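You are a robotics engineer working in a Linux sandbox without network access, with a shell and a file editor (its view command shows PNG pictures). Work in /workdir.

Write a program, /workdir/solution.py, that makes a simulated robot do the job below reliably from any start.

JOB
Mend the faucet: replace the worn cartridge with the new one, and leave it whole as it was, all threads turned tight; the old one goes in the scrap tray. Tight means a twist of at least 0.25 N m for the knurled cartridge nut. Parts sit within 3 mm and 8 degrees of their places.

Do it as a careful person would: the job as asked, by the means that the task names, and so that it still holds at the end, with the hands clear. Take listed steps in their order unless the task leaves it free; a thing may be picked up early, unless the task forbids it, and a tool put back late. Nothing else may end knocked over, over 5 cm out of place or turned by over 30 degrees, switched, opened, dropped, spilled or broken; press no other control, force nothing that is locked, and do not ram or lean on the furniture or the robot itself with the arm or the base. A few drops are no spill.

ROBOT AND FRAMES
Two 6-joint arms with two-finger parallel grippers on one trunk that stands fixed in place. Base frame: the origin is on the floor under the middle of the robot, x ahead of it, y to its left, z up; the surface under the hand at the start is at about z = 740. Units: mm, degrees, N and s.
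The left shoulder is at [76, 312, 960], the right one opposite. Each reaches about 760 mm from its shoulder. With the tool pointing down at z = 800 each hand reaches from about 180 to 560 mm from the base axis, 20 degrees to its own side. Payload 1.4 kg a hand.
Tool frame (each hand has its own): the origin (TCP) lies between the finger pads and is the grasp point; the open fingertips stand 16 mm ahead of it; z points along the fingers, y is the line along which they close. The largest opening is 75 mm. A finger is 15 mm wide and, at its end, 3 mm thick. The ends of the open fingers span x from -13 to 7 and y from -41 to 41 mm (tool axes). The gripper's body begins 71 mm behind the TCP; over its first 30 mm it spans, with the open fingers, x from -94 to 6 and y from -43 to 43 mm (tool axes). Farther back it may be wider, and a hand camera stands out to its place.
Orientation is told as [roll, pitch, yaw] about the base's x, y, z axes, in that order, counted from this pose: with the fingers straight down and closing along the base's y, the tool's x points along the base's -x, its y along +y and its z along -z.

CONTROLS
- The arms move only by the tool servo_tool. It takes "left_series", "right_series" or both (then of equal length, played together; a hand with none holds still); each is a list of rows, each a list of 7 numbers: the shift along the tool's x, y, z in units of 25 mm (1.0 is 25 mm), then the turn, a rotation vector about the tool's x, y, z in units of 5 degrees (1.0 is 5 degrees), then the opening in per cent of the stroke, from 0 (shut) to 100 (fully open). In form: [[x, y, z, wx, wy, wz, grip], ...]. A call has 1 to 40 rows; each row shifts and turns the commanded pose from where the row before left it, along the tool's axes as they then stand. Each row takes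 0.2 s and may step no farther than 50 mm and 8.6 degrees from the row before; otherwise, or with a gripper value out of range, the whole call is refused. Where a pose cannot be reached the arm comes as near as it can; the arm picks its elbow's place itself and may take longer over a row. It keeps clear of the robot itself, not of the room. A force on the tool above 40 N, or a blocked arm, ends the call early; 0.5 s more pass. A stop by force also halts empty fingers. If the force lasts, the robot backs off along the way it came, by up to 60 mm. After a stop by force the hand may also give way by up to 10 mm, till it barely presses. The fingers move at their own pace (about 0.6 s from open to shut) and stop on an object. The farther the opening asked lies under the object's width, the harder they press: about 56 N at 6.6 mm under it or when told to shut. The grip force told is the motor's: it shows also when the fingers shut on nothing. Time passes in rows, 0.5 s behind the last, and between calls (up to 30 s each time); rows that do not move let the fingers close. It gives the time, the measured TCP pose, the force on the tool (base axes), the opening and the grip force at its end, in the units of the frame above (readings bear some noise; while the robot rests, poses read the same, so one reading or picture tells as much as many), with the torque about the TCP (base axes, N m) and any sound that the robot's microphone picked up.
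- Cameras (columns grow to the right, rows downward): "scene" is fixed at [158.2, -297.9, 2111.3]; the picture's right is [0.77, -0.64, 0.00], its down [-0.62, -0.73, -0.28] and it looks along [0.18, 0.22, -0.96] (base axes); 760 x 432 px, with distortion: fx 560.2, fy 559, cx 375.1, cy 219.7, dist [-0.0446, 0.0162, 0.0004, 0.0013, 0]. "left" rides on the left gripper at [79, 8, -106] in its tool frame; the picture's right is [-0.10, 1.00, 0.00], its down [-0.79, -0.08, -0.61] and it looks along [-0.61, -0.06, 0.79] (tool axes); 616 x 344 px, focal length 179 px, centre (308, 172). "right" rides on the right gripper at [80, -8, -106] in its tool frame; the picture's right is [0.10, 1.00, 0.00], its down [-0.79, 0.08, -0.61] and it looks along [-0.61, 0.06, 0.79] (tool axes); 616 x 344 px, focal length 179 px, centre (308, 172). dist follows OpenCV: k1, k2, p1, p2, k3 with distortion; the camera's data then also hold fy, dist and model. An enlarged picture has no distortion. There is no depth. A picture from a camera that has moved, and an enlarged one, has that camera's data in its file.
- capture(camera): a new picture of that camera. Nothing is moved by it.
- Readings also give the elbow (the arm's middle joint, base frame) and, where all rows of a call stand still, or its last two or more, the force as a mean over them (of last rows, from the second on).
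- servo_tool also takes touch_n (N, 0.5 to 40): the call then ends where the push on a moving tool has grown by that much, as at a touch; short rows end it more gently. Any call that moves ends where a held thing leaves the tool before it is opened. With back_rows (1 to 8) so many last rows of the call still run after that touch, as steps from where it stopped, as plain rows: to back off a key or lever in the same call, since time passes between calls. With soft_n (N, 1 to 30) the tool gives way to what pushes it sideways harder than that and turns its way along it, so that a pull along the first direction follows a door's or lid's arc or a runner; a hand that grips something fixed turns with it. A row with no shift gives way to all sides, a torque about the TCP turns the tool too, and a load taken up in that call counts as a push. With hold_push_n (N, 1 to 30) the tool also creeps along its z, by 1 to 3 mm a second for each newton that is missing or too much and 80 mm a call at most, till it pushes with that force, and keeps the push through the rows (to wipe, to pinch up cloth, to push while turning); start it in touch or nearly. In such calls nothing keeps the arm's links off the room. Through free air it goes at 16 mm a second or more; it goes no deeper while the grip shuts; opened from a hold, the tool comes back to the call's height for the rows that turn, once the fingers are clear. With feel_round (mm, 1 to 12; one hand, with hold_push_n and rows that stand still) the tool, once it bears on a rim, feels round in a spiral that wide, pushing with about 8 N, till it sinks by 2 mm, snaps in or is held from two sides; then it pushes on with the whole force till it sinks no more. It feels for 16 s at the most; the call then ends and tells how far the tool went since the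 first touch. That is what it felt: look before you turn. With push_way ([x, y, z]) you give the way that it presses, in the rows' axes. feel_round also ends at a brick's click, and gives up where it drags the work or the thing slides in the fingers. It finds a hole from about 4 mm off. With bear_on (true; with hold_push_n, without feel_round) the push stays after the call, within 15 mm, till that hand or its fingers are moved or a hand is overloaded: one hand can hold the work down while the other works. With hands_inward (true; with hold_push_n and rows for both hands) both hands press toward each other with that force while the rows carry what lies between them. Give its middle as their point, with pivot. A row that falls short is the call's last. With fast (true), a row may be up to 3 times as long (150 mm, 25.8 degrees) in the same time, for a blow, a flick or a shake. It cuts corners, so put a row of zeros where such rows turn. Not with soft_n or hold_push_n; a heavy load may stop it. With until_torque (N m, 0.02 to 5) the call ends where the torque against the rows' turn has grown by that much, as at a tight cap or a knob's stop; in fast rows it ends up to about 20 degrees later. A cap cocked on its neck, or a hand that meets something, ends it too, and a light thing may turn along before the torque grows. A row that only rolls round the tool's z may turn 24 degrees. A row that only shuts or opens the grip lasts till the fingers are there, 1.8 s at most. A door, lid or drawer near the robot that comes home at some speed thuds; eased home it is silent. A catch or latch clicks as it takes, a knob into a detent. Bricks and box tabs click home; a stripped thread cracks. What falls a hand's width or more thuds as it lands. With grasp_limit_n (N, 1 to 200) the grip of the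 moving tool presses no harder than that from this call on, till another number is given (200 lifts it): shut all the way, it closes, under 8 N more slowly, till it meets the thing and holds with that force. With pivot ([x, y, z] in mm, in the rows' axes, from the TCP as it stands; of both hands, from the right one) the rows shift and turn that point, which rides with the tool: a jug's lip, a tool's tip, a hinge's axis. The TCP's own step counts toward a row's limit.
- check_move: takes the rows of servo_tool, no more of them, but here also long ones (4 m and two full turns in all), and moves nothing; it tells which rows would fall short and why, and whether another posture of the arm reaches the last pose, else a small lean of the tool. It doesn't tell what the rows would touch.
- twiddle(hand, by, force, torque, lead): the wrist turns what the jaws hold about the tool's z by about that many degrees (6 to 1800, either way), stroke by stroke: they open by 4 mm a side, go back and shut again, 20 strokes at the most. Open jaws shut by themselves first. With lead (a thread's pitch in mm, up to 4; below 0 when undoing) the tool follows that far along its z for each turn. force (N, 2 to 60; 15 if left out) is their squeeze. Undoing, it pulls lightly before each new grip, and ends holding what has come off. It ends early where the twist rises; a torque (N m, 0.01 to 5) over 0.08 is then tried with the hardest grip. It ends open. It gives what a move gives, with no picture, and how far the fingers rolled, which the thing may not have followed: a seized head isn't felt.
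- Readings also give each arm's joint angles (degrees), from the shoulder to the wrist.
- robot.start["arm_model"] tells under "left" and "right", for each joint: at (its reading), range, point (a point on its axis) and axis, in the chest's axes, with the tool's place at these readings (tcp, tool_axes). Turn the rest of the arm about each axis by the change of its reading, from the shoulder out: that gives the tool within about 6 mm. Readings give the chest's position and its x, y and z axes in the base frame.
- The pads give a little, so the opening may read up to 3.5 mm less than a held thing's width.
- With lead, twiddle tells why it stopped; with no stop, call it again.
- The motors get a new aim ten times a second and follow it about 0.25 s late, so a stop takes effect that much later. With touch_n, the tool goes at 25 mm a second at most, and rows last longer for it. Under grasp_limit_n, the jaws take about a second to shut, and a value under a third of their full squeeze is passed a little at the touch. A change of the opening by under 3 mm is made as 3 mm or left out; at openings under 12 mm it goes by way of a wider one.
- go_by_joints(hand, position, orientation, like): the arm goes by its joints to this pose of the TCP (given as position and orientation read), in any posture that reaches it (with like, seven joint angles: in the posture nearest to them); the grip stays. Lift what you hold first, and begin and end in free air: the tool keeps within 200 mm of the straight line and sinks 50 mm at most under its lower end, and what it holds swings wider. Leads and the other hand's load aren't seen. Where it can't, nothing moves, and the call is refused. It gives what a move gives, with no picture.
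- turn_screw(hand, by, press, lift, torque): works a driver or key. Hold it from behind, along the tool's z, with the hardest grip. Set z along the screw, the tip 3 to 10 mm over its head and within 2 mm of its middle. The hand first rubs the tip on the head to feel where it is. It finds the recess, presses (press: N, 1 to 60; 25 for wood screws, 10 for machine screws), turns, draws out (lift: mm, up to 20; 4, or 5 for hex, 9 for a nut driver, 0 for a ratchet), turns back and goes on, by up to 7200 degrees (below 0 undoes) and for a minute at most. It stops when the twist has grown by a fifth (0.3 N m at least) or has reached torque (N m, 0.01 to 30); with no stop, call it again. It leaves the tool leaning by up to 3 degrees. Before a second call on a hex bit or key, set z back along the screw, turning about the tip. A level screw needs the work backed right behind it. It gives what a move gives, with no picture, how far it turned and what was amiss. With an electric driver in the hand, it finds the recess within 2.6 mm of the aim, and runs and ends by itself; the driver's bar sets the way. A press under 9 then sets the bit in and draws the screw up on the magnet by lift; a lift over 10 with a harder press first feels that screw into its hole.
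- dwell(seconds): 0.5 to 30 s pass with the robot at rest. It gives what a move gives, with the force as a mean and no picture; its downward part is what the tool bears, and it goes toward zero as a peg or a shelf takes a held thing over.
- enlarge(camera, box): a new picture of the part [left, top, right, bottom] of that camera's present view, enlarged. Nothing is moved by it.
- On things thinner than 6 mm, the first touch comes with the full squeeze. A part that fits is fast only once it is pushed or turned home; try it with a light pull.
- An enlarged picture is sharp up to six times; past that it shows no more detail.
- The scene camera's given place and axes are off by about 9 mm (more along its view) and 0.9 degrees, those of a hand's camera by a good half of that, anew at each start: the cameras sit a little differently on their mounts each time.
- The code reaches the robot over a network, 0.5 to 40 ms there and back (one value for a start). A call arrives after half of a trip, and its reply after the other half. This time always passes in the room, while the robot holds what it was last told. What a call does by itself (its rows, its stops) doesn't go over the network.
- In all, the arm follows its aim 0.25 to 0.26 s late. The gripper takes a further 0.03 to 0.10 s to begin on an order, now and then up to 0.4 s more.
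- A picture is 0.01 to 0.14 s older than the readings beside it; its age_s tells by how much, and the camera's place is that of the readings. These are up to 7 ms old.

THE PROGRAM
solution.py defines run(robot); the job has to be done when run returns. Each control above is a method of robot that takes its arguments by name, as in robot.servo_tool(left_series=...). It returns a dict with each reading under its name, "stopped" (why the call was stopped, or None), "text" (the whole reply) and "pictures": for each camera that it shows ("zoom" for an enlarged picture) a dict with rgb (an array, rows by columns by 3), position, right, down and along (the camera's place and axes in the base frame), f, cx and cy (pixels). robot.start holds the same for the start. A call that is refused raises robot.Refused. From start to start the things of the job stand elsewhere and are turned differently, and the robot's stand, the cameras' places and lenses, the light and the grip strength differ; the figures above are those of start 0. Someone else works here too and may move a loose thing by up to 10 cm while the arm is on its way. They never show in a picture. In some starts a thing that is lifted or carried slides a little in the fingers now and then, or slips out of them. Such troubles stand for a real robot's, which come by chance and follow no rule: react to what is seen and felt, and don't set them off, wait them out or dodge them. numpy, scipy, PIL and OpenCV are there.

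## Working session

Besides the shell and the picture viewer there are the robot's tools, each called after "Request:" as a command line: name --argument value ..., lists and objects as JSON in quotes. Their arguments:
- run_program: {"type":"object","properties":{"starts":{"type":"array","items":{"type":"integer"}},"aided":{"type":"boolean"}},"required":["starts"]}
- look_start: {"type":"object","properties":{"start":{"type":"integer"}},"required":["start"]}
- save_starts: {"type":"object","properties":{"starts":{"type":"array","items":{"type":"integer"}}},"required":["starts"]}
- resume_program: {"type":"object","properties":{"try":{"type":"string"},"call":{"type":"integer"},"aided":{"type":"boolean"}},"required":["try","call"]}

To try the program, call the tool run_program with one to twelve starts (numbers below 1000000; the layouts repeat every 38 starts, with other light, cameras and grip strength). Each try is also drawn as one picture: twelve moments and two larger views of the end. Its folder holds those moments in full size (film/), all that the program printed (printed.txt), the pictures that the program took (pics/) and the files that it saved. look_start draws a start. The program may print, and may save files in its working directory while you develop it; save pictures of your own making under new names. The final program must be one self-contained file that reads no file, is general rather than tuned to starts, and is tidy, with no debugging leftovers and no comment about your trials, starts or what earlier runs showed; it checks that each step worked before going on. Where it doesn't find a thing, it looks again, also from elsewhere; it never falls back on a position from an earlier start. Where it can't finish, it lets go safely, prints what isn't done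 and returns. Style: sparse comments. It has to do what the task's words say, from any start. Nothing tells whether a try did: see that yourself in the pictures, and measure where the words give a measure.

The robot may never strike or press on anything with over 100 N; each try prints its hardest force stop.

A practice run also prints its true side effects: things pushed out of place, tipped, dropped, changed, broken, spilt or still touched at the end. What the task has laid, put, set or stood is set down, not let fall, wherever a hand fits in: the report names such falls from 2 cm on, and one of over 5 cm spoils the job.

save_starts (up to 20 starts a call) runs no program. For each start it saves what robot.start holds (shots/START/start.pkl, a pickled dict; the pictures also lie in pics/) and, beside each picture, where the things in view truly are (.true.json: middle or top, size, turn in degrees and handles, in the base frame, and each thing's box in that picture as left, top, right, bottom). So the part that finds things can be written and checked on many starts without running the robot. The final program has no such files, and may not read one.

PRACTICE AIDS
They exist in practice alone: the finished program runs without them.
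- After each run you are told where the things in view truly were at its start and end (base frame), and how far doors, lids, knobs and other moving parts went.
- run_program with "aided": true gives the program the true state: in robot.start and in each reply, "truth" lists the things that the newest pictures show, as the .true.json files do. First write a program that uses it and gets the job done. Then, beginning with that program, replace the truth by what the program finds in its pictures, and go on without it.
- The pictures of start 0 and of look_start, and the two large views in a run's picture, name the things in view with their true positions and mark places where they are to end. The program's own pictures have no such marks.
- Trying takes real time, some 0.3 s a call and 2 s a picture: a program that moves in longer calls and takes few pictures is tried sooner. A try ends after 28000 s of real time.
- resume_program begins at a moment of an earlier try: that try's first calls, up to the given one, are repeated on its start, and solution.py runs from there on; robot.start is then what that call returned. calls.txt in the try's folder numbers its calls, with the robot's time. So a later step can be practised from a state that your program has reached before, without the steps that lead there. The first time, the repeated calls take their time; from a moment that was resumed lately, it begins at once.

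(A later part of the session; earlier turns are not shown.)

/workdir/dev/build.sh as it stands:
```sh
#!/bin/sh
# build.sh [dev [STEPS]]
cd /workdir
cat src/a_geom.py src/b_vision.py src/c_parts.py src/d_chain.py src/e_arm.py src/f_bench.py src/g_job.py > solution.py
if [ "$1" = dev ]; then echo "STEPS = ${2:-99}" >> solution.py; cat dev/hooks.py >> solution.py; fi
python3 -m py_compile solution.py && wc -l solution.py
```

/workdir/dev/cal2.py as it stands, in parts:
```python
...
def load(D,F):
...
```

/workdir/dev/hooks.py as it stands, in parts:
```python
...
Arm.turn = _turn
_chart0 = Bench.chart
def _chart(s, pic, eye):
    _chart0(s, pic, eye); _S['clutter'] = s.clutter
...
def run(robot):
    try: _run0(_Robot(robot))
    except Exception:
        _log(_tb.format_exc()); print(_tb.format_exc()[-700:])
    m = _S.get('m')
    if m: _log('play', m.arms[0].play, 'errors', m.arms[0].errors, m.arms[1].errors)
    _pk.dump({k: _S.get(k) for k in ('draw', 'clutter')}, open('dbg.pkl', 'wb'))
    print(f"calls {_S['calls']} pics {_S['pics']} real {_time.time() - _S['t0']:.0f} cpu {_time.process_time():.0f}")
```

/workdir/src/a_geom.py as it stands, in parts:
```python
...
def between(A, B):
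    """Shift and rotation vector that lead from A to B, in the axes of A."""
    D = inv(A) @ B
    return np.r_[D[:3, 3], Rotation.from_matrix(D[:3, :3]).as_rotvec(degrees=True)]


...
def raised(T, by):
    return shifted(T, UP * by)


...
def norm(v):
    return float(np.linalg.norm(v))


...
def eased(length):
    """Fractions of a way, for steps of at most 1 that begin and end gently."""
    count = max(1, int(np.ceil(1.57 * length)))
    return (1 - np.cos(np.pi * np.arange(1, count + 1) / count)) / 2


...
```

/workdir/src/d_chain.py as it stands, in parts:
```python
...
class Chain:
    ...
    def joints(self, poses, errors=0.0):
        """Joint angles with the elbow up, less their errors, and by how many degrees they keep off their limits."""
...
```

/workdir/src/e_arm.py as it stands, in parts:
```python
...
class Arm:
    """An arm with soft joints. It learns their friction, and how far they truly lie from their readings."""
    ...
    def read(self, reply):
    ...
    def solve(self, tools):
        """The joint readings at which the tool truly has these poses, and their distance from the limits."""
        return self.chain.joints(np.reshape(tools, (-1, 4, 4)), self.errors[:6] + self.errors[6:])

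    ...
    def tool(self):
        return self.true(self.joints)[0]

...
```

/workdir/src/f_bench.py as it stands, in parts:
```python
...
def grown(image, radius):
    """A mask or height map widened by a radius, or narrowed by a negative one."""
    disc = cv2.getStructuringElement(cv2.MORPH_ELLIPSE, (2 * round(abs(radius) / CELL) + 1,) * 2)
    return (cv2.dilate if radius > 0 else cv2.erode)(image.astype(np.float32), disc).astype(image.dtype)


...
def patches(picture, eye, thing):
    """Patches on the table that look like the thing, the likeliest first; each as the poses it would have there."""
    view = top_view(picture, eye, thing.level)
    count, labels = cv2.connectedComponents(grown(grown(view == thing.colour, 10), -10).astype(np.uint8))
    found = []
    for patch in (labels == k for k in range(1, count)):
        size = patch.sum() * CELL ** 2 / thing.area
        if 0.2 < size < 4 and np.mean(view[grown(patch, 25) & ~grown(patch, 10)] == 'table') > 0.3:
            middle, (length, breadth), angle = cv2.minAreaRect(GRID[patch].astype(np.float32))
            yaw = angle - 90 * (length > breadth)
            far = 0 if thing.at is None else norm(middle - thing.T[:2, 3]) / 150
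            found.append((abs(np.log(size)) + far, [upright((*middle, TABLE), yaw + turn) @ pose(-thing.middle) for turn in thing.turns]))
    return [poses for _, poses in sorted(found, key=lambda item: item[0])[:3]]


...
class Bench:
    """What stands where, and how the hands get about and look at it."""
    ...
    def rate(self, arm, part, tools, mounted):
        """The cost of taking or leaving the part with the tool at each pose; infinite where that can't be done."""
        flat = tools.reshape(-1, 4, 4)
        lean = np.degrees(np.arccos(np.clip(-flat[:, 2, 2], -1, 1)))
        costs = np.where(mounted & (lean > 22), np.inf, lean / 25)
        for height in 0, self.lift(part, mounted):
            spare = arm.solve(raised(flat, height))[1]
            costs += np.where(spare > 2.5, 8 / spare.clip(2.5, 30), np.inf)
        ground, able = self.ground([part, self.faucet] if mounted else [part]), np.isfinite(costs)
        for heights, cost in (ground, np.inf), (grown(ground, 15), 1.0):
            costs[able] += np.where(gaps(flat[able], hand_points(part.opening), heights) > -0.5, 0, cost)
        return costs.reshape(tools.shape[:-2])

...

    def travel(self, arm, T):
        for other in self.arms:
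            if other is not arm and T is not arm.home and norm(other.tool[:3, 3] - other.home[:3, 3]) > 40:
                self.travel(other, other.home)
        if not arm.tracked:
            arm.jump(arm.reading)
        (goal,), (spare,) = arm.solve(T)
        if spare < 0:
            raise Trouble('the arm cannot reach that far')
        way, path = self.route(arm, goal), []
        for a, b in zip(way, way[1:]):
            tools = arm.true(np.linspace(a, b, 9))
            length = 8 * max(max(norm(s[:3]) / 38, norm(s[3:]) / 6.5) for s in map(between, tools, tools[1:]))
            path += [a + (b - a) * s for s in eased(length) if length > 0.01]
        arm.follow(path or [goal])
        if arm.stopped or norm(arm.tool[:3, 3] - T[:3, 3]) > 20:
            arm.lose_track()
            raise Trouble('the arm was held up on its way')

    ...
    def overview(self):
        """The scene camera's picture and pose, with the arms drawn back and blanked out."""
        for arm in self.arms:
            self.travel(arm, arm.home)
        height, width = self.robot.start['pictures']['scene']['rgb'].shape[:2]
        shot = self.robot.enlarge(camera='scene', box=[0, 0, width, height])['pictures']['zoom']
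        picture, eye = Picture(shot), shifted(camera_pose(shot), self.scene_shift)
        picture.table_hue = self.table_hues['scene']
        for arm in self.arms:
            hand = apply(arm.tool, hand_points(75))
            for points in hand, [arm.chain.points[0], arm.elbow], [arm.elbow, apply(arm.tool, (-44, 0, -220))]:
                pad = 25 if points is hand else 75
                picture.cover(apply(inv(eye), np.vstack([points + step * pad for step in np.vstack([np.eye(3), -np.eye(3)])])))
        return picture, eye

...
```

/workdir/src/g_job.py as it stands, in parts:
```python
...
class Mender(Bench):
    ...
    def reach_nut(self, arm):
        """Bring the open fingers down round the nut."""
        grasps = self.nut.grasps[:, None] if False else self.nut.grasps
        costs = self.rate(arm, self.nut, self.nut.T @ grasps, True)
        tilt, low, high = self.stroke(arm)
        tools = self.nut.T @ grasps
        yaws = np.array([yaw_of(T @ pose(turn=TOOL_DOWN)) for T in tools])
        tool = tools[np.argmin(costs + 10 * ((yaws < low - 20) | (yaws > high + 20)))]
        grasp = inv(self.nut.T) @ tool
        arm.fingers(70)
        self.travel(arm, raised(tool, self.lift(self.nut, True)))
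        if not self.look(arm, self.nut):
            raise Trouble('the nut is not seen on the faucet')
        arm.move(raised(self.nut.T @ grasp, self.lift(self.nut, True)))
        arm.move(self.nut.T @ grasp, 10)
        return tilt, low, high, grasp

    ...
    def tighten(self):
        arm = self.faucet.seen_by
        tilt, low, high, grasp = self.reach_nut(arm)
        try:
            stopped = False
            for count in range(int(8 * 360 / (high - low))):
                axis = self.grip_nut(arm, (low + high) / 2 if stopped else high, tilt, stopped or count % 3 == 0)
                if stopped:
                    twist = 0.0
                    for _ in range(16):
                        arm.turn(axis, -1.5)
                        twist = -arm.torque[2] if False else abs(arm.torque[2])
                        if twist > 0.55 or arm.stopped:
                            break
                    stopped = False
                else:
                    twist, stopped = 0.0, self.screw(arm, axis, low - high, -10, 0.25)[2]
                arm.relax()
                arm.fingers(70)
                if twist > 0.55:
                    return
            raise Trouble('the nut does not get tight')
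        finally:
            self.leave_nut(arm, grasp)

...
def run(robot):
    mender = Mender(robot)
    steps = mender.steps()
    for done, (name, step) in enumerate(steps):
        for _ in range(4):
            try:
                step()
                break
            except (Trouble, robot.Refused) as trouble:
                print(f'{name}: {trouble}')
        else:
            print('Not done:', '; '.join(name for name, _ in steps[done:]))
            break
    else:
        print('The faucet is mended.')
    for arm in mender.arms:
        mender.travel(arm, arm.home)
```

View /tmp/m.png

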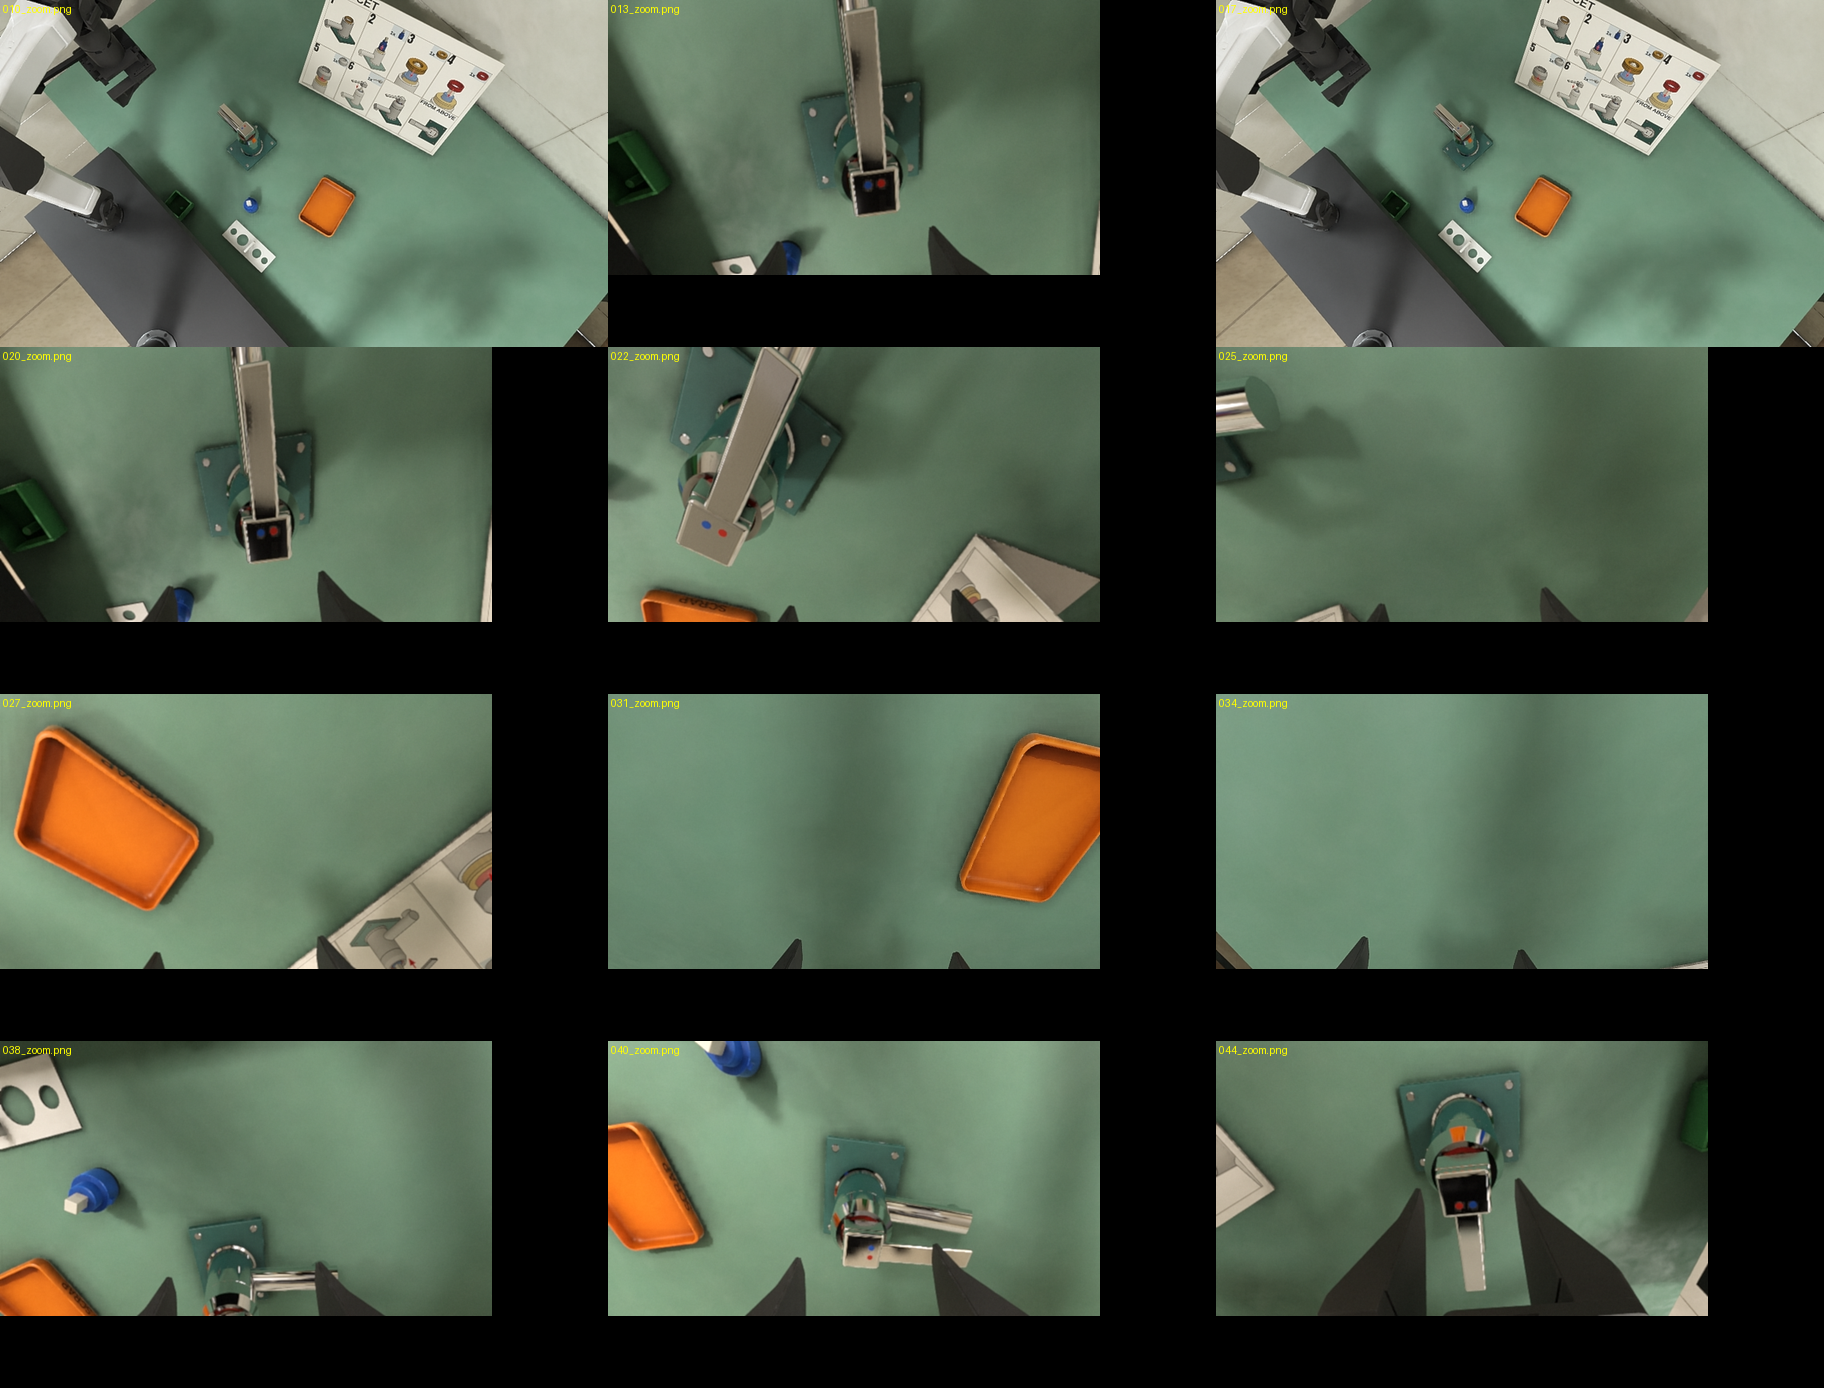

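```bash
cd /workdir; python3 - <<'E'
import re
def sub(f,a,b):
    s=open(f).read(); assert s.count(a)==1,(f,a,s.count(a)); open(f,'w').write(s.replace(a,b))
sub('src/a_geom.py','''    count = max(1, int(np.ceil(1.57 * length)))
    return (1 - np.cos(np.pi * np.arange(1, count + 1) / count)) / 2
''','''    for count in itertools.count(max(1, int(length))):
        middles = np.arange(count) + 0.5
        steps = np.minimum(1, np.minimum(middles, count - middles) / 2.5)
        if steps.sum() >= length:
            return np.cumsum(steps) / steps.sum()
''')
sub('src/f_bench.py','''    count, labels = cv2.connectedComponents(grown(grown(view == thing.colour, 10), -10).astype(np.uint8))
''','''    gap = np.clip(thing.area / 300, 10, 22)
    count, labels = cv2.connectedComponents(grown(grown(view == thing.colour, gap), -gap).astype(np.uint8))
''')
sub('src/f_bench.py','''            spare = arm.solve(raised(flat, height))[1]
            costs += np.where(spare > 2.5, 8 / spare.clip(2.5, 30), np.inf)
''','''            joints, spare = arm.solve(raised(flat, height))
            costs += np.where(spare > 2.5, 8 / spare.clip(2.5, 30) + abs(joints - arm.joints).max(1) / 600, np.inf)
''')
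sub('src/f_bench.py','''            if other is not arm and T is not arm.home and norm(other.tool[:3, 3] - other.home[:3, 3]) > 40:
                self.travel(other, other.home)
''','''            if other is not arm and T is not arm.home:
                self.park(other)
''')
sub('src/f_bench.py','''    def travel(self, arm, T):
''','''    def park(self, arm):
        if norm(between(arm.tool, arm.home)) > 30:
            self.travel(arm, arm.home)

    def travel(self, arm, T):
''')
sub('src/f_bench.py','''        for arm in self.arms:
            self.travel(arm, arm.home)
        height''','''        for arm in self.arms:
            self.park(arm)
        height''')
sub('src/g_job.py','grasps = self.nut.grasps[:, None] if False else self.nut.grasps','grasps = self.nut.grasps')
sub('src/g_job.py','twist = -arm.torque[2] if False else abs(arm.torque[2])','twist = abs(arm.torque[2])')
sub('src/g_job.py','        mender.travel(arm, arm.home)','        mender.park(arm)')
sub('dev/hooks.py','''_chart0 = Bench.chart
''','''_follow0 = Arm.follow
def _follow(s, path, free=True, **k):
    a = s.joints.copy(); play = s.play.copy()
    _follow0(s, path, free, **k)
    _S.setdefault('moves', []).append(dict(call=_S['calls'], side=s.side, start=a, path=np.array(path), lead=s.lead.copy(), end=s.joints.copy(), free=free, held=s.held.name if s.held else None, stopped=bool(s.stopped), play=play, grip=s.grip))
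Arm.follow = _follow
_chart0 = Bench.chart
''')
sub('dev/hooks.py',"for k in ('draw', 'clutter')","for k in ('draw', 'clutter', 'moves')")
E
sh dev/build.sh dev
```

```text
1541 solution.py
```

Request:
run_program --starts '[0,1,2,3,4,7,9,10,13,14,15,18]' --aided true

```text
start 0: the program ran to its end; ended at 1269 s after 811 calls; force stops 0; side effects: mixer dome is still touched; picture: runs/030_start0/film.png
truly, at the start (base frame, mm): new cartridge middle [510.0, -74.0, 778.0], turned -29.0 degrees; heat limit ring middle [525.0, 130.0, 848.0], turned -180.0 degrees; faucet lever middle [525.0, 166.0, 872.0], turned -180.0 degrees; faucet dome middle [525.0, 130.0, 842.0], turned -180.0 degrees; scrap tray top [484.0, -247.0, 744.0], turned 50.0 degrees; cup cover middle [340.0, -60.0, 749.0], turned -86.0 degrees; bleach cup middle [280.0, 140.0, 756.0], turned -82.0 degrees; scrap tray middle [484.0, -247.0, 751.0], turned 50.0 degrees
truly, at the end (base frame, mm): new cartridge middle [525.0, 132.0, 840.0], turned -180.0 degrees; heat limit ring middle [525.0, 131.0, 848.0], turned 180.0 degrees; faucet lever middle [428.0, 237.0, 752.0], turned 150.0 degrees; knurled cartridge nut middle [525.0, 130.0, 835.0], turned -91.0 degrees; faucet dome middle [276.0, 436.0, 1013.0], turned -150.0 degrees; worn cartridge middle [484.0, -248.0, 782.0], turned 111.0 degrees; scrap tray top [484.0, -247.0, 744.0], turned 50.0 degrees; scrap tray middle [484.0, -247.0, 751.0], turned 50.0 degrees; bleach cup middle [280.0, 140.0, 756.0], turned -82.0 degrees
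put the new cartridge in: the new cartridge sticks 4 mm short of its seat
put the new cartridge in: the new cartridge sticks 5 mm short of its seat
tighten the nut: the nut does not get tight
put the dome on: the dome does not snap on
put the dome on: the dome does not snap on
put the dome on: the dome does not snap on
put the dome on: the dome does not snap on
Not done: put the dome on; put the lever on
calls 811 pics 96 real 1372 cpu 59

start 1: the program ran to its end; ended at 1111 s after 734 calls; force stops 0; side effects: none; picture: runs/030_start1/film.png
truly, at the start (base frame, mm): new cartridge middle [460.0, 452.0, 778.0], turned 113.0 degrees; heat limit ring middle [425.0, 330.0, 848.0], turned -180.0 degrees; faucet lever middle [425.0, 366.0, 872.0], turned -180.0 degrees; faucet dome middle [425.0, 330.0, 842.0], turned -180.0 degrees; scrap tray top [407.0, 151.0, 744.0], turned 171.0 degrees; bleach cup middle [180.0, 340.0, 756.0], turned -82.0 degrees; cup cover middle [240.0, 140.0, 749.0], turned -86.0 degrees; scrap tray middle [407.0, 151.0, 751.0], turned 171.0 degrees
truly, at the end (base frame, mm): new cartridge middle [425.0, 331.0, 840.0], turned -180.0 degrees; heat limit ring middle [425.0, 330.0, 848.0], turned -180.0 degrees; faucet lever middle [425.0, 366.0, 872.0], turned -180.0 degrees; knurled cartridge nut middle [425.0, 330.0, 835.0], turned 135.0 degrees; faucet dome middle [425.0, 330.0, 842.0], turned -179.0 degrees; worn cartridge middle [412.0, 154.0, 782.0], turned 142.0 degrees; scrap tray top [407.0, 151.0, 744.0], turned 171.0 degrees; bleach cup middle [180.0, 340.0, 756.0], turned -82.0 degrees; cup cover middle [240.0, 140.0, 749.0], turned -86.0 degrees; scrap tray middle [407.0, 151.0, 751.0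], turned 171.0 degrees
put the lever on: the lever sticks 5 mm short of its seat
The faucet is mended.
calls 734 pics 94 real 1310 cpu 69

start 2: the program ran to its end; ended at 1106 s after 723 calls; force stops 0; side effects: none; picture: runs/030_start2/film.png
truly, at the start (base frame, mm): new cartridge middle [436.0, 160.0, 778.0], turned 134.0 degrees; faucet lever middle [525.0, 366.0, 872.0], turned -180.0 degrees; faucet dome middle [525.0, 330.0, 842.0], turned -180.0 degrees; scrap tray top [525.0, -100.0, 744.0], turned -90.0 degrees; bleach cup middle [280.0, 340.0, 756.0], turned -82.0 degrees; scrap tray middle [525.0, -100.0, 751.0], turned -90.0 degrees; cup cover middle [340.0, 140.0, 749.0], turned -86.0 degrees
truly, at the end (base frame, mm): new cartridge middle [525.0, 331.0, 840.0], turned -180.0 degrees; heat limit ring middle [525.0, 330.0, 848.0], turned 176.0 degrees; faucet lever middle [525.0, 365.0, 873.0], turned -179.0 degrees; knurled cartridge nut middle [525.0, 330.0, 835.0], turned -100.0 degrees; faucet dome middle [525.0, 330.0, 842.0], turned 179.0 degrees; worn cartridge middle [523.0, -103.0, 782.0], turned 90.0 degrees; scrap tray top [525.0, -100.0, 744.0], turned -90.0 degrees; bleach cup middle [280.0, 340.0, 756.0], turned -82.0 degrees; cup cover middle [340.0, 140.0, 749.0], turned -86.0 degrees
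put the dome on: the dome does not snap on
put the dome on: the dome does not snap on
The faucet is mended.
calls 723 pics 81 real 1237 cpu 57

start 3: the program ran to its end; ended at 473 s after 282 calls; force stops 0; side effects: none; picture: runs/030_start3/film.png
truly, at the start (base frame, mm): new cartridge middle [650.0, 248.0, 778.0], turned -97.0 degrees; heat limit ring middle [475.0, 180.0, 848.0], turned -180.0 degrees; faucet lever middle [475.0, 216.0, 872.0], turned -180.0 degrees; faucet dome middle [475.0, 180.0, 842.0], turned -180.0 degrees; scrap tray top [511.0, -119.0, 744.0], turned -82.0 degrees; cup cover middle [290.0, -10.0, 749.0], turned -86.0 degrees; bleach cup middle [230.0, 190.0, 756.0], turned -82.0 degrees; scrap tray middle [511.0, -119.0, 751.0], turned -82.0 degrees
truly, at the end (base frame, mm): new cartridge middle [650.0, 248.0, 778.0], turned -97.0 degrees; heat limit ring middle [404.0, 365.0, 745.0], turned -179.0 degrees; faucet lever middle [346.0, 194.0, 752.0], turned 149.0 degrees; knurled cartridge nut middle [525.0, 408.0, 747.0], turned -38.0 degrees; faucet dome middle [410.0, 48.0, 756.0], turned 150.0 degrees; worn cartridge middle [513.0, -119.0, 782.0], turned 156.0 degrees; scrap tray top [511.0, -119.0, 744.0], turned -81.0 degrees; bleach cup middle [230.0, 190.0, 756.0], turned -82.0 degrees
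put the new cartridge in: the lug of the new cartridge was not seen
put the new cartridge in: the lug of the new cartridge was not seen
put the new cartridge in: the lug of the new cartridge was not seen
put the new cartridge in: the lug of the new cartridge was not seen
Not done: put the new cartridge in; put the nut on; tighten the nut; put the ring on; put the dome on; put the lever on
calls 282 pics 56 real 544 cpu 39

start 4: the program ran to its end; ended at 407 s after 241 calls; force stops 0; side effects: none; picture: runs/030_start4/film.png
truly, at the start (base frame, mm): new cartridge middle [530.0, -61.0, 778.0], turned -86.0 degrees; heat limit ring middle [525.0, 130.0, 848.0], turned -180.0 degrees; faucet lever middle [525.0, 166.0, 872.0], turned -180.0 degrees; faucet dome middle [525.0, 130.0, 842.0], turned -180.0 degrees; scrap tray top [476.0, -176.0, 744.0], turned -2.0 degrees; bleach cup middle [280.0, 140.0, 756.0], turned -82.0 degrees; cup cover middle [340.0, -60.0, 749.0], turned -86.0 degrees; scrap tray middle [476.0, -176.0, 751.0], turned -2.0 degrees
truly, at the end (base frame, mm): new cartridge middle [530.0, -61.0, 778.0], turned -86.0 degrees; heat limit ring middle [404.0, 125.0, 745.0], turned 122.0 degrees; faucet lever middle [459.0, 275.0, 752.0], turned 151.0 degrees; knurled cartridge nut middle [527.0, 128.0, 850.0], turned -64.0 degrees; faucet dome middle [442.0, 8.0, 756.0], turned 156.0 degrees; worn cartridge middle [525.0, 131.0, 840.0], turned -180.0 degrees; scrap tray top [476.0, -176.0, 744.0], turned -2.0 degrees; bleach cup middle [280.0, 140.0, 756.0], turned -82.0 degrees; scrap tray middle [476.0, -176.0, 751.0], turned -2.0 degrees
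take the dome off: the arm cannot reach that far
take the nut off: the arm cannot reach that far
take the nut off: the nut could not be picked up
take the nut off: the arm cannot reach that far
take the nut off: no hand can bring the nut where it has to go
Not done: take the nut off; put the worn cartridge in the scrap tray; put the new cartridge in; put the nut on; tighten the nut; put the ring on; put the dome on; put the lever on
calls 241 pics 33 real 484 cpu 32

start 7: the program ran to its end; ended at 894 s after 553 calls; force stops 0; side effects: none; picture: runs/030_start7/film.png
truly, at the start (base frame, mm): new cartridge middle [522.0, 21.0, 778.0], turned 77.0 degrees; heat limit ring middle [525.0, 230.0, 848.0], turned -180.0 degrees; faucet lever middle [525.0, 266.0, 872.0], turned -180.0 degrees; faucet dome middle [525.0, 230.0, 842.0], turned -180.0 degrees; scrap tray top [525.0, -200.0, 744.0], turned -90.0 degrees; bleach cup middle [280.0, 240.0, 756.0], turned -82.0 degrees; cup cover middle [340.0, 40.0, 749.0], turned -86.0 degrees; scrap tray middle [525.0, -200.0, 751.0], turned -90.0 degrees
truly, at the end (base frame, mm): new cartridge middle [525.0, 232.0, 840.0], turned -178.0 degrees; heat limit ring middle [525.0, 230.0, 848.0], turned -180.0 degrees; faucet lever middle [525.0, 266.0, 873.0], turned -180.0 degrees; knurled cartridge nut middle [525.0, 230.0, 835.0], turned -61.0 degrees; faucet dome middle [525.0, 230.0, 842.0], turned -179.0 degrees; worn cartridge middle [525.0, -202.0, 782.0], turned 2.0 degrees; scrap tray top [525.0, -200.0, 744.0], turned -90.0 degrees; bleach cup middle [280.0, 240.0, 756.0], turned -82.0 degrees; scrap tray middle [525.0, -200.0, 751.0], turned -90.0 degrees
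The faucet is mended.
calls 553 pics 71 real 987 cpu 46

start 9: the program ran to its end; ended at 917 s after 560 calls; force stops 0; side effects: none; picture: runs/030_start9/film.png
truly, at the start (base frame, mm): new cartridge middle [344.0, 254.0, 778.0], turned -91.0 degrees; heat limit ring middle [475.0, 180.0, 848.0], turned -180.0 degrees; faucet lever middle [475.0, 216.0, 872.0], turned -180.0 degrees; faucet dome middle [475.0, 180.0, 842.0], turned -180.0 degrees; scrap tray top [487.0, -199.0, 744.0], turned -179.0 degrees; scrap tray middle [487.0, -199.0, 751.0], turned -179.0 degrees; bleach cup middle [230.0, 190.0, 756.0], turned -82.0 degrees; cup cover middle [290.0, -10.0, 749.0], turned -86.0 degrees
truly, at the end (base frame, mm): new cartridge middle [475.0, 181.0, 840.0], turned -178.0 degrees; heat limit ring middle [474.0, 180.0, 848.0], turned -173.0 degrees; faucet lever middle [475.0, 215.0, 873.0], turned -180.0 degrees; knurled cartridge nut middle [475.0, 180.0, 835.0], turned 150.0 degrees; faucet dome middle [475.0, 180.0, 843.0], turned -178.0 degrees; worn cartridge middle [486.0, -196.0, 782.0], turned 90.0 degrees; scrap tray top [487.0, -199.0, 744.0], turned -179.0 degrees; bleach cup middle [230.0, 190.0, 756.0], turned -82.0 degrees; scrap tray middle [487.0, -199.0, 751.0], turned -179.0 degrees
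put the dome on: the dome does not snap on
The faucet is mended.
calls 560 pics 74 real 1000 cpu 49

start 10: the program ran to its end; ended at 172 s after 164 calls; force stops 0; side effects: none; picture: runs/030_start10/film.png
truly, at the start (base frame, mm): new cartridge middle [481.0, 35.0, 778.0], turned 153.0 degrees; heat limit ring middle [525.0, 130.0, 848.0], turned -180.0 degrees; faucet lever middle [525.0, 166.0, 872.0], turned -180.0 degrees; faucet dome middle [525.0, 130.0, 842.0], turned -180.0 degrees; scrap tray top [525.0, -300.0, 744.0], turned -90.0 degrees; bleach cup middle [280.0, 140.0, 756.0], turned -82.0 degrees; cup cover middle [340.0, -60.0, 749.0], turned -86.0 degrees; scrap tray middle [525.0, -300.0, 751.0], turned -90.0 degrees
truly, at the end (base frame, mm): new cartridge middle [481.0, 35.0, 778.0], turned 153.0 degrees; heat limit ring middle [525.0, 130.0, 848.0], turned -180.0 degrees; faucet lever middle [459.0, 274.0, 752.0], turned 151.0 degrees; knurled cartridge nut middle [525.0, 130.0, 835.0], turned -180.0 degrees; faucet dome middle [520.0, 130.0, 851.0], turned 178.0 degrees; worn cartridge middle [525.0, 131.0, 840.0], turned 180.0 degrees; scrap tray top [525.0, -300.0, 744.0], turned -90.0 degrees; bleach cup middle [280.0, 140.0, 756.0], turned -82.0 degrees; scrap tray middle [525.0, -300.0, 751.0], turned -90.0 degrees
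take the dome off: the arm cannot reach that far
take the dome off: the dome could not be picked up
take the dome off: the dome could not be picked up
take the dome off: the dome could not be picked up
Not done: take the dome off; take the ring off; undo the nut; take the nut off; put the worn cartridge in the scrap tray; put the new cartridge in; put the nut on; tighten the nut; put the ring on; put the dome on; put the lever on
calls 164 pics 34 real 217 cpu 39

start 13: the program ran to its end; ended at 980 s after 586 calls; force stops 0; side effects: mixer dome is still touched; picture: runs/030_start13/film.png
truly, at the start (base frame, mm): new cartridge middle [331.0, -205.0, 778.0], turned -30.0 degrees; faucet lever middle [475.0, 166.0, 872.0], turned -180.0 degrees; faucet dome middle [475.0, 130.0, 842.0], turned -180.0 degrees; scrap tray top [475.0, -300.0, 744.0], turned -90.0 degrees; cup cover middle [290.0, -60.0, 749.0], turned -86.0 degrees; bleach cup middle [230.0, 140.0, 756.0], turned -82.0 degrees; scrap tray middle [475.0, -300.0, 751.0], turned -90.0 degrees
truly, at the end (base frame, mm): new cartridge middle [475.0, 131.0, 840.0], turned -178.0 degrees; heat limit ring middle [475.0, 130.0, 848.0], turned 179.0 degrees; faucet lever middle [561.0, 323.0, 752.0], turned -177.0 degrees; knurled cartridge nut middle [475.0, 130.0, 835.0], turned -146.0 degrees; faucet dome middle [269.0, 443.0, 1014.0], turned -106.0 degrees; worn cartridge middle [476.0, -303.0, 782.0], turned 149.0 degrees; scrap tray top [475.0, -300.0, 744.0], turned -90.0 degrees; scrap tray middle [475.0, -300.0, 751.0], turned -90.0 degrees; bleach cup middle [230.0, 140.0, 756.0], turned -82.0 degrees
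put the dome on: the dome does not snap on
put the dome on: the dome does not snap on
put the dome on: the dome does not snap on
put the dome on: the dome does not snap on
Not done: put the dome on; put the lever on
calls 586 pics 79 real 1092 cpu 54

start 14: the program ran to its end; ended at 568 s after 336 calls; force stops 0; side effects: mixer cartridge is still touched; picture: runs/030_start14/film.png
truly, at the start (base frame, mm): new cartridge middle [645.0, 97.0, 778.0], turned 21.0 degrees; heat limit ring middle [525.0, 180.0, 848.0], turned -180.0 degrees; faucet lever middle [525.0, 216.0, 872.0], turned -180.0 degrees; faucet dome middle [525.0, 180.0, 842.0], turned -180.0 degrees; scrap tray top [525.0, -250.0, 744.0], turned -90.0 degrees; bleach cup middle [280.0, 190.0, 756.0], turned -82.0 degrees; cup cover middle [340.0, -10.0, 749.0], turned -86.0 degrees; scrap tray middle [525.0, -250.0, 751.0], turned -90.0 degrees
truly, at the end (base frame, mm): new cartridge middle [277.0, 442.0, 998.0], turned 91.0 degrees; heat limit ring middle [486.0, 401.0, 745.0], turned -179.0 degrees; faucet lever middle [425.0, 277.0, 752.0], turned 151.0 degrees; knurled cartridge nut middle [367.0, 362.0, 747.0], turned -93.0 degrees; faucet dome middle [449.0, 45.0, 756.0], turned 151.0 degrees; worn cartridge middle [525.0, -255.0, 782.0], turned 150.0 degrees; scrap tray top [525.0, -250.0, 744.0], turned -90.0 degrees; bleach cup middle [280.0, 190.0, 756.0], turned -82.0 degrees; scrap tray middle [525.0, -250.0, 751.0], turned -90.0 degrees
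put the new cartridge in: the arm cannot reach that far
put the new cartridge in: the arm cannot reach that far
put the new cartridge in: the arm cannot reach that far
put the new cartridge in: the arm cannot reach that far
Not done: put the new cartridge in; put the nut on; tighten the nut; put the ring on; put the dome on; put the lever on
calls 336 pics 51 real 640 cpu 38

start 15: the program ran to its end; ended at 843 s after 526 calls; force stops 0; side effects: none; picture: runs/030_start15/film.png
truly, at the start (base frame, mm): new cartridge middle [325.0, 223.0, 778.0], turned 69.0 degrees; heat limit ring middle [425.0, 280.0, 848.0], turned -180.0 degrees; faucet lever middle [425.0, 316.0, 872.0], turned -180.0 degrees; faucet dome middle [425.0, 280.0, 842.0], turned -180.0 degrees; worn cartridge middle [425.0, 281.0, 840.0], turned -180.0 degrees; scrap tray top [445.0, 116.0, 744.0], turned 68.0 degrees; bleach cup middle [180.0, 290.0, 756.0], turned -82.0 degrees; cup cover middle [240.0, 90.0, 749.0], turned -86.0 degrees; scrap tray middle [445.0, 116.0, 751.0], turned 68.0 degrees
truly, at the end (base frame, mm): new cartridge middle [425.0, 281.0, 840.0], turned 179.0 degrees; heat limit ring middle [425.0, 280.0, 848.0], turned 180.0 degrees; faucet lever middle [425.0, 316.0, 872.0], turned 179.0 degrees; knurled cartridge nut middle [425.0, 280.0, 835.0], turned -73.0 degrees; faucet dome middle [425.0, 280.0, 842.0], turned -180.0 degrees; worn cartridge middle [448.0, 112.0, 782.0], turned -21.0 degrees; scrap tray top [445.0, 116.0, 744.0], turned 68.0 degrees; bleach cup middle [180.0, 290.0, 756.0], turned -82.0 degrees
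The faucet is mended.
calls 526 pics 68 real 933 cpu 44

start 18: the program ran to its end; ended at 538 s after 330 calls; force stops 0; side effects: none; picture: runs/030_start18/film.png
truly, at the start (base frame, mm): new cartridge middle [590.0, 150.0, 778.0], turned -5.0 degrees; faucet lever middle [475.0, 366.0, 872.0], turned -180.0 degrees; faucet dome middle [475.0, 330.0, 842.0], turned -180.0 degrees; scrap tray top [413.0, 216.0, 744.0], turned -22.0 degrees; bleach cup middle [230.0, 340.0, 756.0], turned -82.0 degrees; scrap tray middle [413.0, 216.0, 751.0], turned -22.0 degrees; cup cover middle [290.0, 140.0, 749.0], turned -86.0 degrees
truly, at the end (base frame, mm): new cartridge middle [609.0, 208.0, 759.0], turned -26.0 degrees; heat limit ring middle [327.0, 322.0, 745.0], turned 119.0 degrees; faucet lever middle [440.0, 82.0, 752.0], turned 88.0 degrees; knurled cartridge nut middle [367.0, -39.0, 747.0], turned -98.0 degrees; faucet dome middle [366.0, 402.0, 756.0], turned 148.0 degrees; worn cartridge middle [414.0, 216.0, 782.0], turned 158.0 degrees; scrap tray top [413.0, 216.0, 744.0], turned -22.0 degrees; bleach cup middle [230.0, 340.0, 756.0], turned -82.0 degrees; scrap tray middle [413.0, 216.0, 751.0], turned -22.0 degrees; cup cover middle [290.0, 140.0, 749.0], turned -86.0 degrees
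put the new cartridge in: the new cartridge slipped out of the fingers
put the new cartridge in: the new cartridge was not found
put the new cartridge in: the new cartridge was not found
put the new cartridge in: the new cartridge was not found
Not done: put the new cartridge in; put the nut on; tighten the nut; put the ring on; put the dome on; put the lever on
calls 330 pics 87 real 584 cpu 43
```

```bash
cd /workdir; cat > dev/lg.sh <<'E'
#!/bin/sh
# lg.sh RUN START FROM TO [grep -v pattern]
grep -v "route vias" /workdir/runs/$1_start$2/log.txt | awk -F'[][ ]+' -v a=${3:-0} -v b=${4:-99999} '$2>=a && $2<=b' | grep -Ev "${5:-zzzz}" | sed -E 's/ match [0-9.]* / /; s/  */ /g; s/^\[ ?([0-9]+) [0-9.]*\]/\1/; s/ n1 score / /; s/ cnt [0-9]+//; s/ d\[[^]]*\]//; s/\.0([],) ])/\1/g' | cut -c1-${W:-150}
E
chmod +x dev/lg.sh
cat > /tmp/play.py <<'E'
import pickle,glob,numpy as np
np.set_printoptions(precision=2,suppress=True,linewidth=200)
rows=[]
for d in sorted(glob.glob('/workdir/runs/030_*')):
    M=pickle.load(open(d+'/dbg.pkl','rb'))['moves']
    st=int(d.split('start')[1])
    for m in M:
        if not m['free'] or m['stopped'] or m['side']!='left': continue
        P=np.vstack([m['start'],m['path']]); aim=P[-1]; cmd=aim+m['lead']
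        dd=np.diff(P,axis=0)
        for j in range(6):
            s=np.sign(dd[-1,j]); run=0
            for k in range(len(dd)-1,-1,-1):
                if np.sign(dd[k,j])!=s: break
                run+=abs(dd[k,j])
            rows.append((st,m['call'],j,s,run,abs(dd[-1,j]),abs(dd[:,j]).max(),cmd[j]-m['end'][j],aim[j]-m['end'][j],m['held'] is not None,aim[1],aim[2],abs(m['end'][j]-m['start'][j])))
R=np.array(rows); np.save('/tmp/R.npy',R)
for j in range(6):
  for s in (-1,1):
    out=[]
    for lo,hi in (0.02,0.1),(0.1,0.3),(0.3,1),(1,3),(3,10),(10,400):
        k=(R[:,2]==j)&(R[:,3]==s)&(R[:,4]>=lo)&(R[:,4]<hi)
        out.append(f'{np.median(R[k,7]):5.2f}±{R[k,7].std():.2f}/{R[k,8].std():.2f}' if k.sum()>3 else '-')
    print(j,s,'  '.join(out))
for st in sorted(set(R[:,0])):
    print(int(st),np.array([[np.median(R[(R[:,0]==st)&(R[:,2]==j)&(R[:,3]==s)&(R[:,4]>1),7]) for j in range(6)] for s in (-1,1)]).ravel())
E
python3 /tmp/play.py
```

```text
0 -1 -0.09±0.15/0.10  -0.17±0.15/0.11  -0.26±0.13/0.12  -0.24±0.20/0.17  -0.21±0.13/0.12  -0.32±0.21/0.19
0 1  0.15±0.14/0.10   0.19±0.14/0.11   0.29±0.15/0.12   0.16±0.15/0.15   0.25±0.21/0.17   0.27±0.17/0.15
1 -1 -0.91±0.37/0.17  -1.04±0.42/0.19  -1.16±0.37/0.27  -1.09±0.62/0.42  -1.04±0.43/0.30  -0.87±0.39/0.39
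1 1  0.47±0.40/0.20   0.62±0.40/0.30   0.68±0.38/0.28   0.61±0.37/0.32   0.61±0.39/0.32   0.59±0.40/0.37
2 -1 -0.19±0.46/0.33  -0.55±0.65/0.38  -0.75±0.76/0.53  -0.57±0.66/0.48  -0.48±0.68/0.56  -0.44±0.96/0.84
2 1  0.44±0.51/0.23   0.48±0.56/0.37   0.59±0.66/0.44   0.71±0.85/0.60   0.48±0.49/0.43   0.54±0.68/0.52
3 -1 -0.18±0.41/0.26  -0.32±0.42/0.24  -0.41±0.43/0.31  -0.35±0.48/0.39  -0.39±0.39/0.32  -0.40±0.39/0.35
3 1  0.05±0.41/0.27   0.23±0.40/0.29   0.37±0.42/0.30   0.33±0.48/0.41   0.37±0.56/0.51   0.28±0.48/0.42
4 -1 -0.25±0.17/0.11  -0.32±0.17/0.15  -0.39±0.19/0.17  -0.46±0.19/0.18  -0.38±0.18/0.16  -0.43±0.14/0.19
4 1  0.16±0.15/0.12   0.24±0.15/0.15   0.36±0.23/0.20   0.38±0.21/0.19   0.33±0.17/0.19   0.54±0.20/0.25
5 -1 -0.21±0.23/0.15  -0.32±0.24/0.16  -0.45±0.26/0.21  -0.53±0.37/0.37  -0.44±0.19/0.17  -0.45±0.27/0.23
5 1  0.23±0.22/0.12   0.29±0.19/0.14   0.31±0.25/0.20   0.28±0.22/0.22   0.27±0.17/0.20   0.29±0.28/0.22
0 [-0.3  -0.9  -0.74 -0.38 -0.35 -0.43  0.35  0.75  0.47  0.4   0.42  0.17]
1 [-0.32 -1.06 -0.31 -0.35 -0.47 -0.63  0.15  0.45  0.66  0.18  0.17  0.25]
2 [-0.12 -0.9  -0.5  -0.34 -0.7  -0.24  0.38  0.63  0.49  0.33  0.29  0.38]
3 [-0.1  -1.49  0.12 -0.67 -0.43 -0.44  0.52  0.48  1.23  0.02  0.44  0.27]
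4 [-0.38 -2.16  0.74 -0.23 -0.63 -0.52  0.01  0.62  0.58  0.21  0.18  0.29]
7 [-0.3  -0.86 -0.81 -0.39 -0.41 -0.46  0.4   0.7   0.43  0.52  0.61  0.19]
9 [-0.31 -0.84 -0.77 -0.22 -0.48 -0.68  0.3   0.73  0.21  0.45  0.45  0.2 ]
10 [-0.19 -0.78 -0.68 -0.36 -0.3  -0.34  0.23  0.68  0.34  0.41  0.29  0.32]
13 [-0.13 -1.41 -0.25 -0.54 -0.24 -0.48  0.33  0.56  0.84  0.24  0.42  0.39]
14 [-0.23 -1.3  -0.06 -0.77 -0.46 -0.41  0.24  0.5   1.24  0.02  0.55  0.58]
15 [-0.29 -0.96 -0.61 -0.24 -0.51 -0.69  0.19  0.57  0.4   0.31  0.51  0.07]
18 [-0.34 -0.92 -0.5  -0.43 -0.46 -0.45  0.2   0.68  0.38  0.42  0.39  0.28]
```

```bash
cd /workdir; dev/lg.sh 030 10 30 110 "sight l faucet True" | head -40; echo; dev/lg.sh 030 4 195 250 "sight l faucet True" | head -40
```

```text
30 lower (440,240,740 y-30 t0)
30 ===== take the dome off
30 plan dome left (525.4,123.8,845 y88.5 t0) stops False
32 travel l (525.4,123.8,906 y88.5 t0) err [-1.8 -0.1 0.82]
33 sight l dome True 0.71 -> (525.9,126.5,826.4 y-1.6 t0.1) TRUE [525, 130] foot 826 y0 t0
36 sight l dome True 0.68 -> (525.7,126.4,826.5 y-1.6 t0.1) TRUE [525, 130] foot 826 y0 t0
39 close_on dome True w 52.6 tool (526.1,123.9,842.8 y88.5 t0.2)
40 TEXT heard: pop
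43 pick TROUBLE the arm cannot reach that far
43 ===== take the dome off
43 plan dome left (525.7,123.4,845.5 y88.4 t0.1) stops False
45 travel l (525.7,123.4,906 y88.4 t0.1) err [-0.56 1.03 -0.87]
46 sight l dome False 0.28 -> (525.9,127,826.5 y-1.6 t0.1) TRUE [520, 130] foot 827 y-2 t18
48 close_on dome False w 74.1 tool (523.9,123,905.9 y88 t0.4)
48 pick dome False
48 plan dome left (525.9,124,845.5 y88.4 t0.1) stops False
50 travel l (525.9,124,906 y88.4 t0.1) err [0.13 0.56 0.02]
51 sight l dome False 0.29 -> (526.1,127,826.5 y-1.6 t0.1) TRUE [520, 130] foot 827 y-2 t18
53 close_on dome False w 74.1 tool (526.2,124.3,906.8 y88.3 t0.2)
53 pick dome False
53 plan dome left (526.1,124,845.5 y88.4 t0.1) stops False
55 travel l (526.1,124,906 y88.4 t0.1) err [-0.44 0.24 -0.94]
56 sight l dome False 0.28 -> (526,126.8,826.5 y-1.6 t0.1) TRUE [520, 130] foot 827 y-2 t18
58 close_on dome False w 74.1 tool (524.9,124.8,905.4 y88.4 t0.2)
58 pick dome False
58 plan dome left (526,123.8,845.5 y88.4 t0.1) stops False
60 travel l (526,123.8,906 y88.4 t0.1) err [-0.62 -0.22 1.37]
61 sight l dome False 0.29 -> (525.8,126.2,826.5 y-1.7 t0.1) TRUE [520, 130] foot 827 y-2 t18
63 close_on dome False w 74.1 tool (525.8,125.1,907.5 y88.1 t0.2)
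63 pick dome False
63 plan dome left (525.7,123.2,845.5 y88.3 t0.1) stops False
65 travel l (525.7,123.2,906 y88.3 t0.1) err [-0.16 -0.95 0.19]
66 sight l dome False 0.26 -> (526,125.7,826.5 y-1.7 t0.1) TRUE [520, 130] foot 827 y-2 t18
68 close_on dome False w 74.1 tool (526.5,123.1,907.7 y88.2 t0.2)
68 pick dome False
68 plan dome left (525.9,122.7,845.5 y88.3 t0.1) stops False
70 travel l (525.9,122.7,906 y88.3 t0.1) err [0.49 0.1 0.13]
71 sight l dome False 0.30 -> (525.7,125.9,826.5 y-1.7 t0.1) TRUE [520, 130] foot 827 y-2 t18
73 close_on dome False w 74.1 tool (526.2,122.7,904.3 y88.3 t0.2)
73 pick dome False

196 travel l (519.3,125.3,905.9 y-16.9 t10.3) err [ 3.02 -1.9 -1.46]
197 sight l nut False 0.35 -> (524.1,123.6,834.3 y-1.8 t0.4) TRUE [527, 128] foot 833 y116 t20
199 close_on nut False w 68.9 tool (525,122.7,899.4 y-16.8 t11)
199 pick nut False
199 plan nut left (519.9,125,853.3 y-16.8 t10.3) stops False
201 travel l (519.9,125,905.9 y-16.8 t10.3) err [ 0.15 -1.63 -3.52]
202 sight l nut False 0.38 -> (524.4,123,834.3 y-1.9 t0.4) TRUE [527, 128] foot 833 y116 t20
204 close_on nut False w 68.9 tool (521.3,124,901.9 y-16.8 t9.9)
204 pick nut False
204 plan nut left (520.1,124.4,853.3 y-16.9 t10.3) stops False
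206 travel l (520.1,124.4,905.9 y-16.9 t10.3) err [ 1.76 -0.76 -3.17]
207 sight l nut False 0.38 -> (524.6,122.8,834.3 y-1.9 t0.4) TRUE [527, 128] foot 833 y116 t20
209 close_on nut False w 68.9 tool (523.6,123.7,902.7 y-17 t10.1)
209 pick nut False
209 plan nut left (520.4,124.1,853.3 y-16.9 t10.3) stops False
211 travel l (520.4,124.1,905.9 y-16.9 t10.3) err [ 1.32 -1.01 -1.24]
212 sight l nut True 0.41 -> (524.9,122.6,834.5 y-1.9 t1) TRUE [527, 128] foot 833 y116 t20
215 sight l nut False 0.32 -> (524.9,122.9,834.5 y-1.9 t1) TRUE [527, 128] foot 833 y116 t20
217 close_on nut False w 68.9 tool (523.6,121.9,903.5 y-16.9 t10)
217 pick nut False
217 plan nut left (527,124.6,852.5 y-136.9 t1) stops False
219 travel l (527,124.6,905 y-136.9 t1) err [ 0.26 -0.58 -0.19]
220 sight l nut False 0.37 -> (524.3,122.9,834.5 y-1.8 t1) TRUE [527, 128] foot 833 y116 t20
222 close_on nut False w 68.9 tool (529.7,124.2,907.5 y-136.3 t1.2)
222 pick nut False
222 plan nut left (526.5,124.6,852.5 y-136.8 t1) stops False
224 travel l (526.5,124.6,905 y-136.8 t1) err [ 1.12 1.01 -1.35]
225 sight l nut False 0.37 -> (524.3,123.3,834.5 y-1.9 t1) TRUE [527, 128] foot 833 y116 t20
227 close_on nut False w 68.9 tool (528.9,124.3,905.7 y-136.9 t1)
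227 pick nut False
227 plan nut left (526.4,125,852.5 y-136.9 t1) stops False
229 travel l (526.4,125,905 y-136.9 t1) err [ 1.56 -0.29 -0.19]
230 sight l nut False 0.33 -> (524.4,123.6,834.5 y-1.9 t1) TRUE [527, 128] foot 833 y116 t20
232 close_on nut False w 68.9 tool (529.7,123.4,904.5 y-136.8 t1.1)
232 pick nut False
232 plan nut left (526.5,125.3,852.5 y-136.9 t1) stops False
234 travel l (526.5,125.3,905 y-136.9 t1) err [ 1.85 -0.31 -0.61]
235 sight l nut False 0.37 -> (524.5,123.8,834.5 y-1.8 t1) TRUE [527, 128] foot 833 y116 t20
237 close_on nut False w 68.9 tool (527.3,124.1,905.9 y-136.9 t0.9)
237 pick nut False
```

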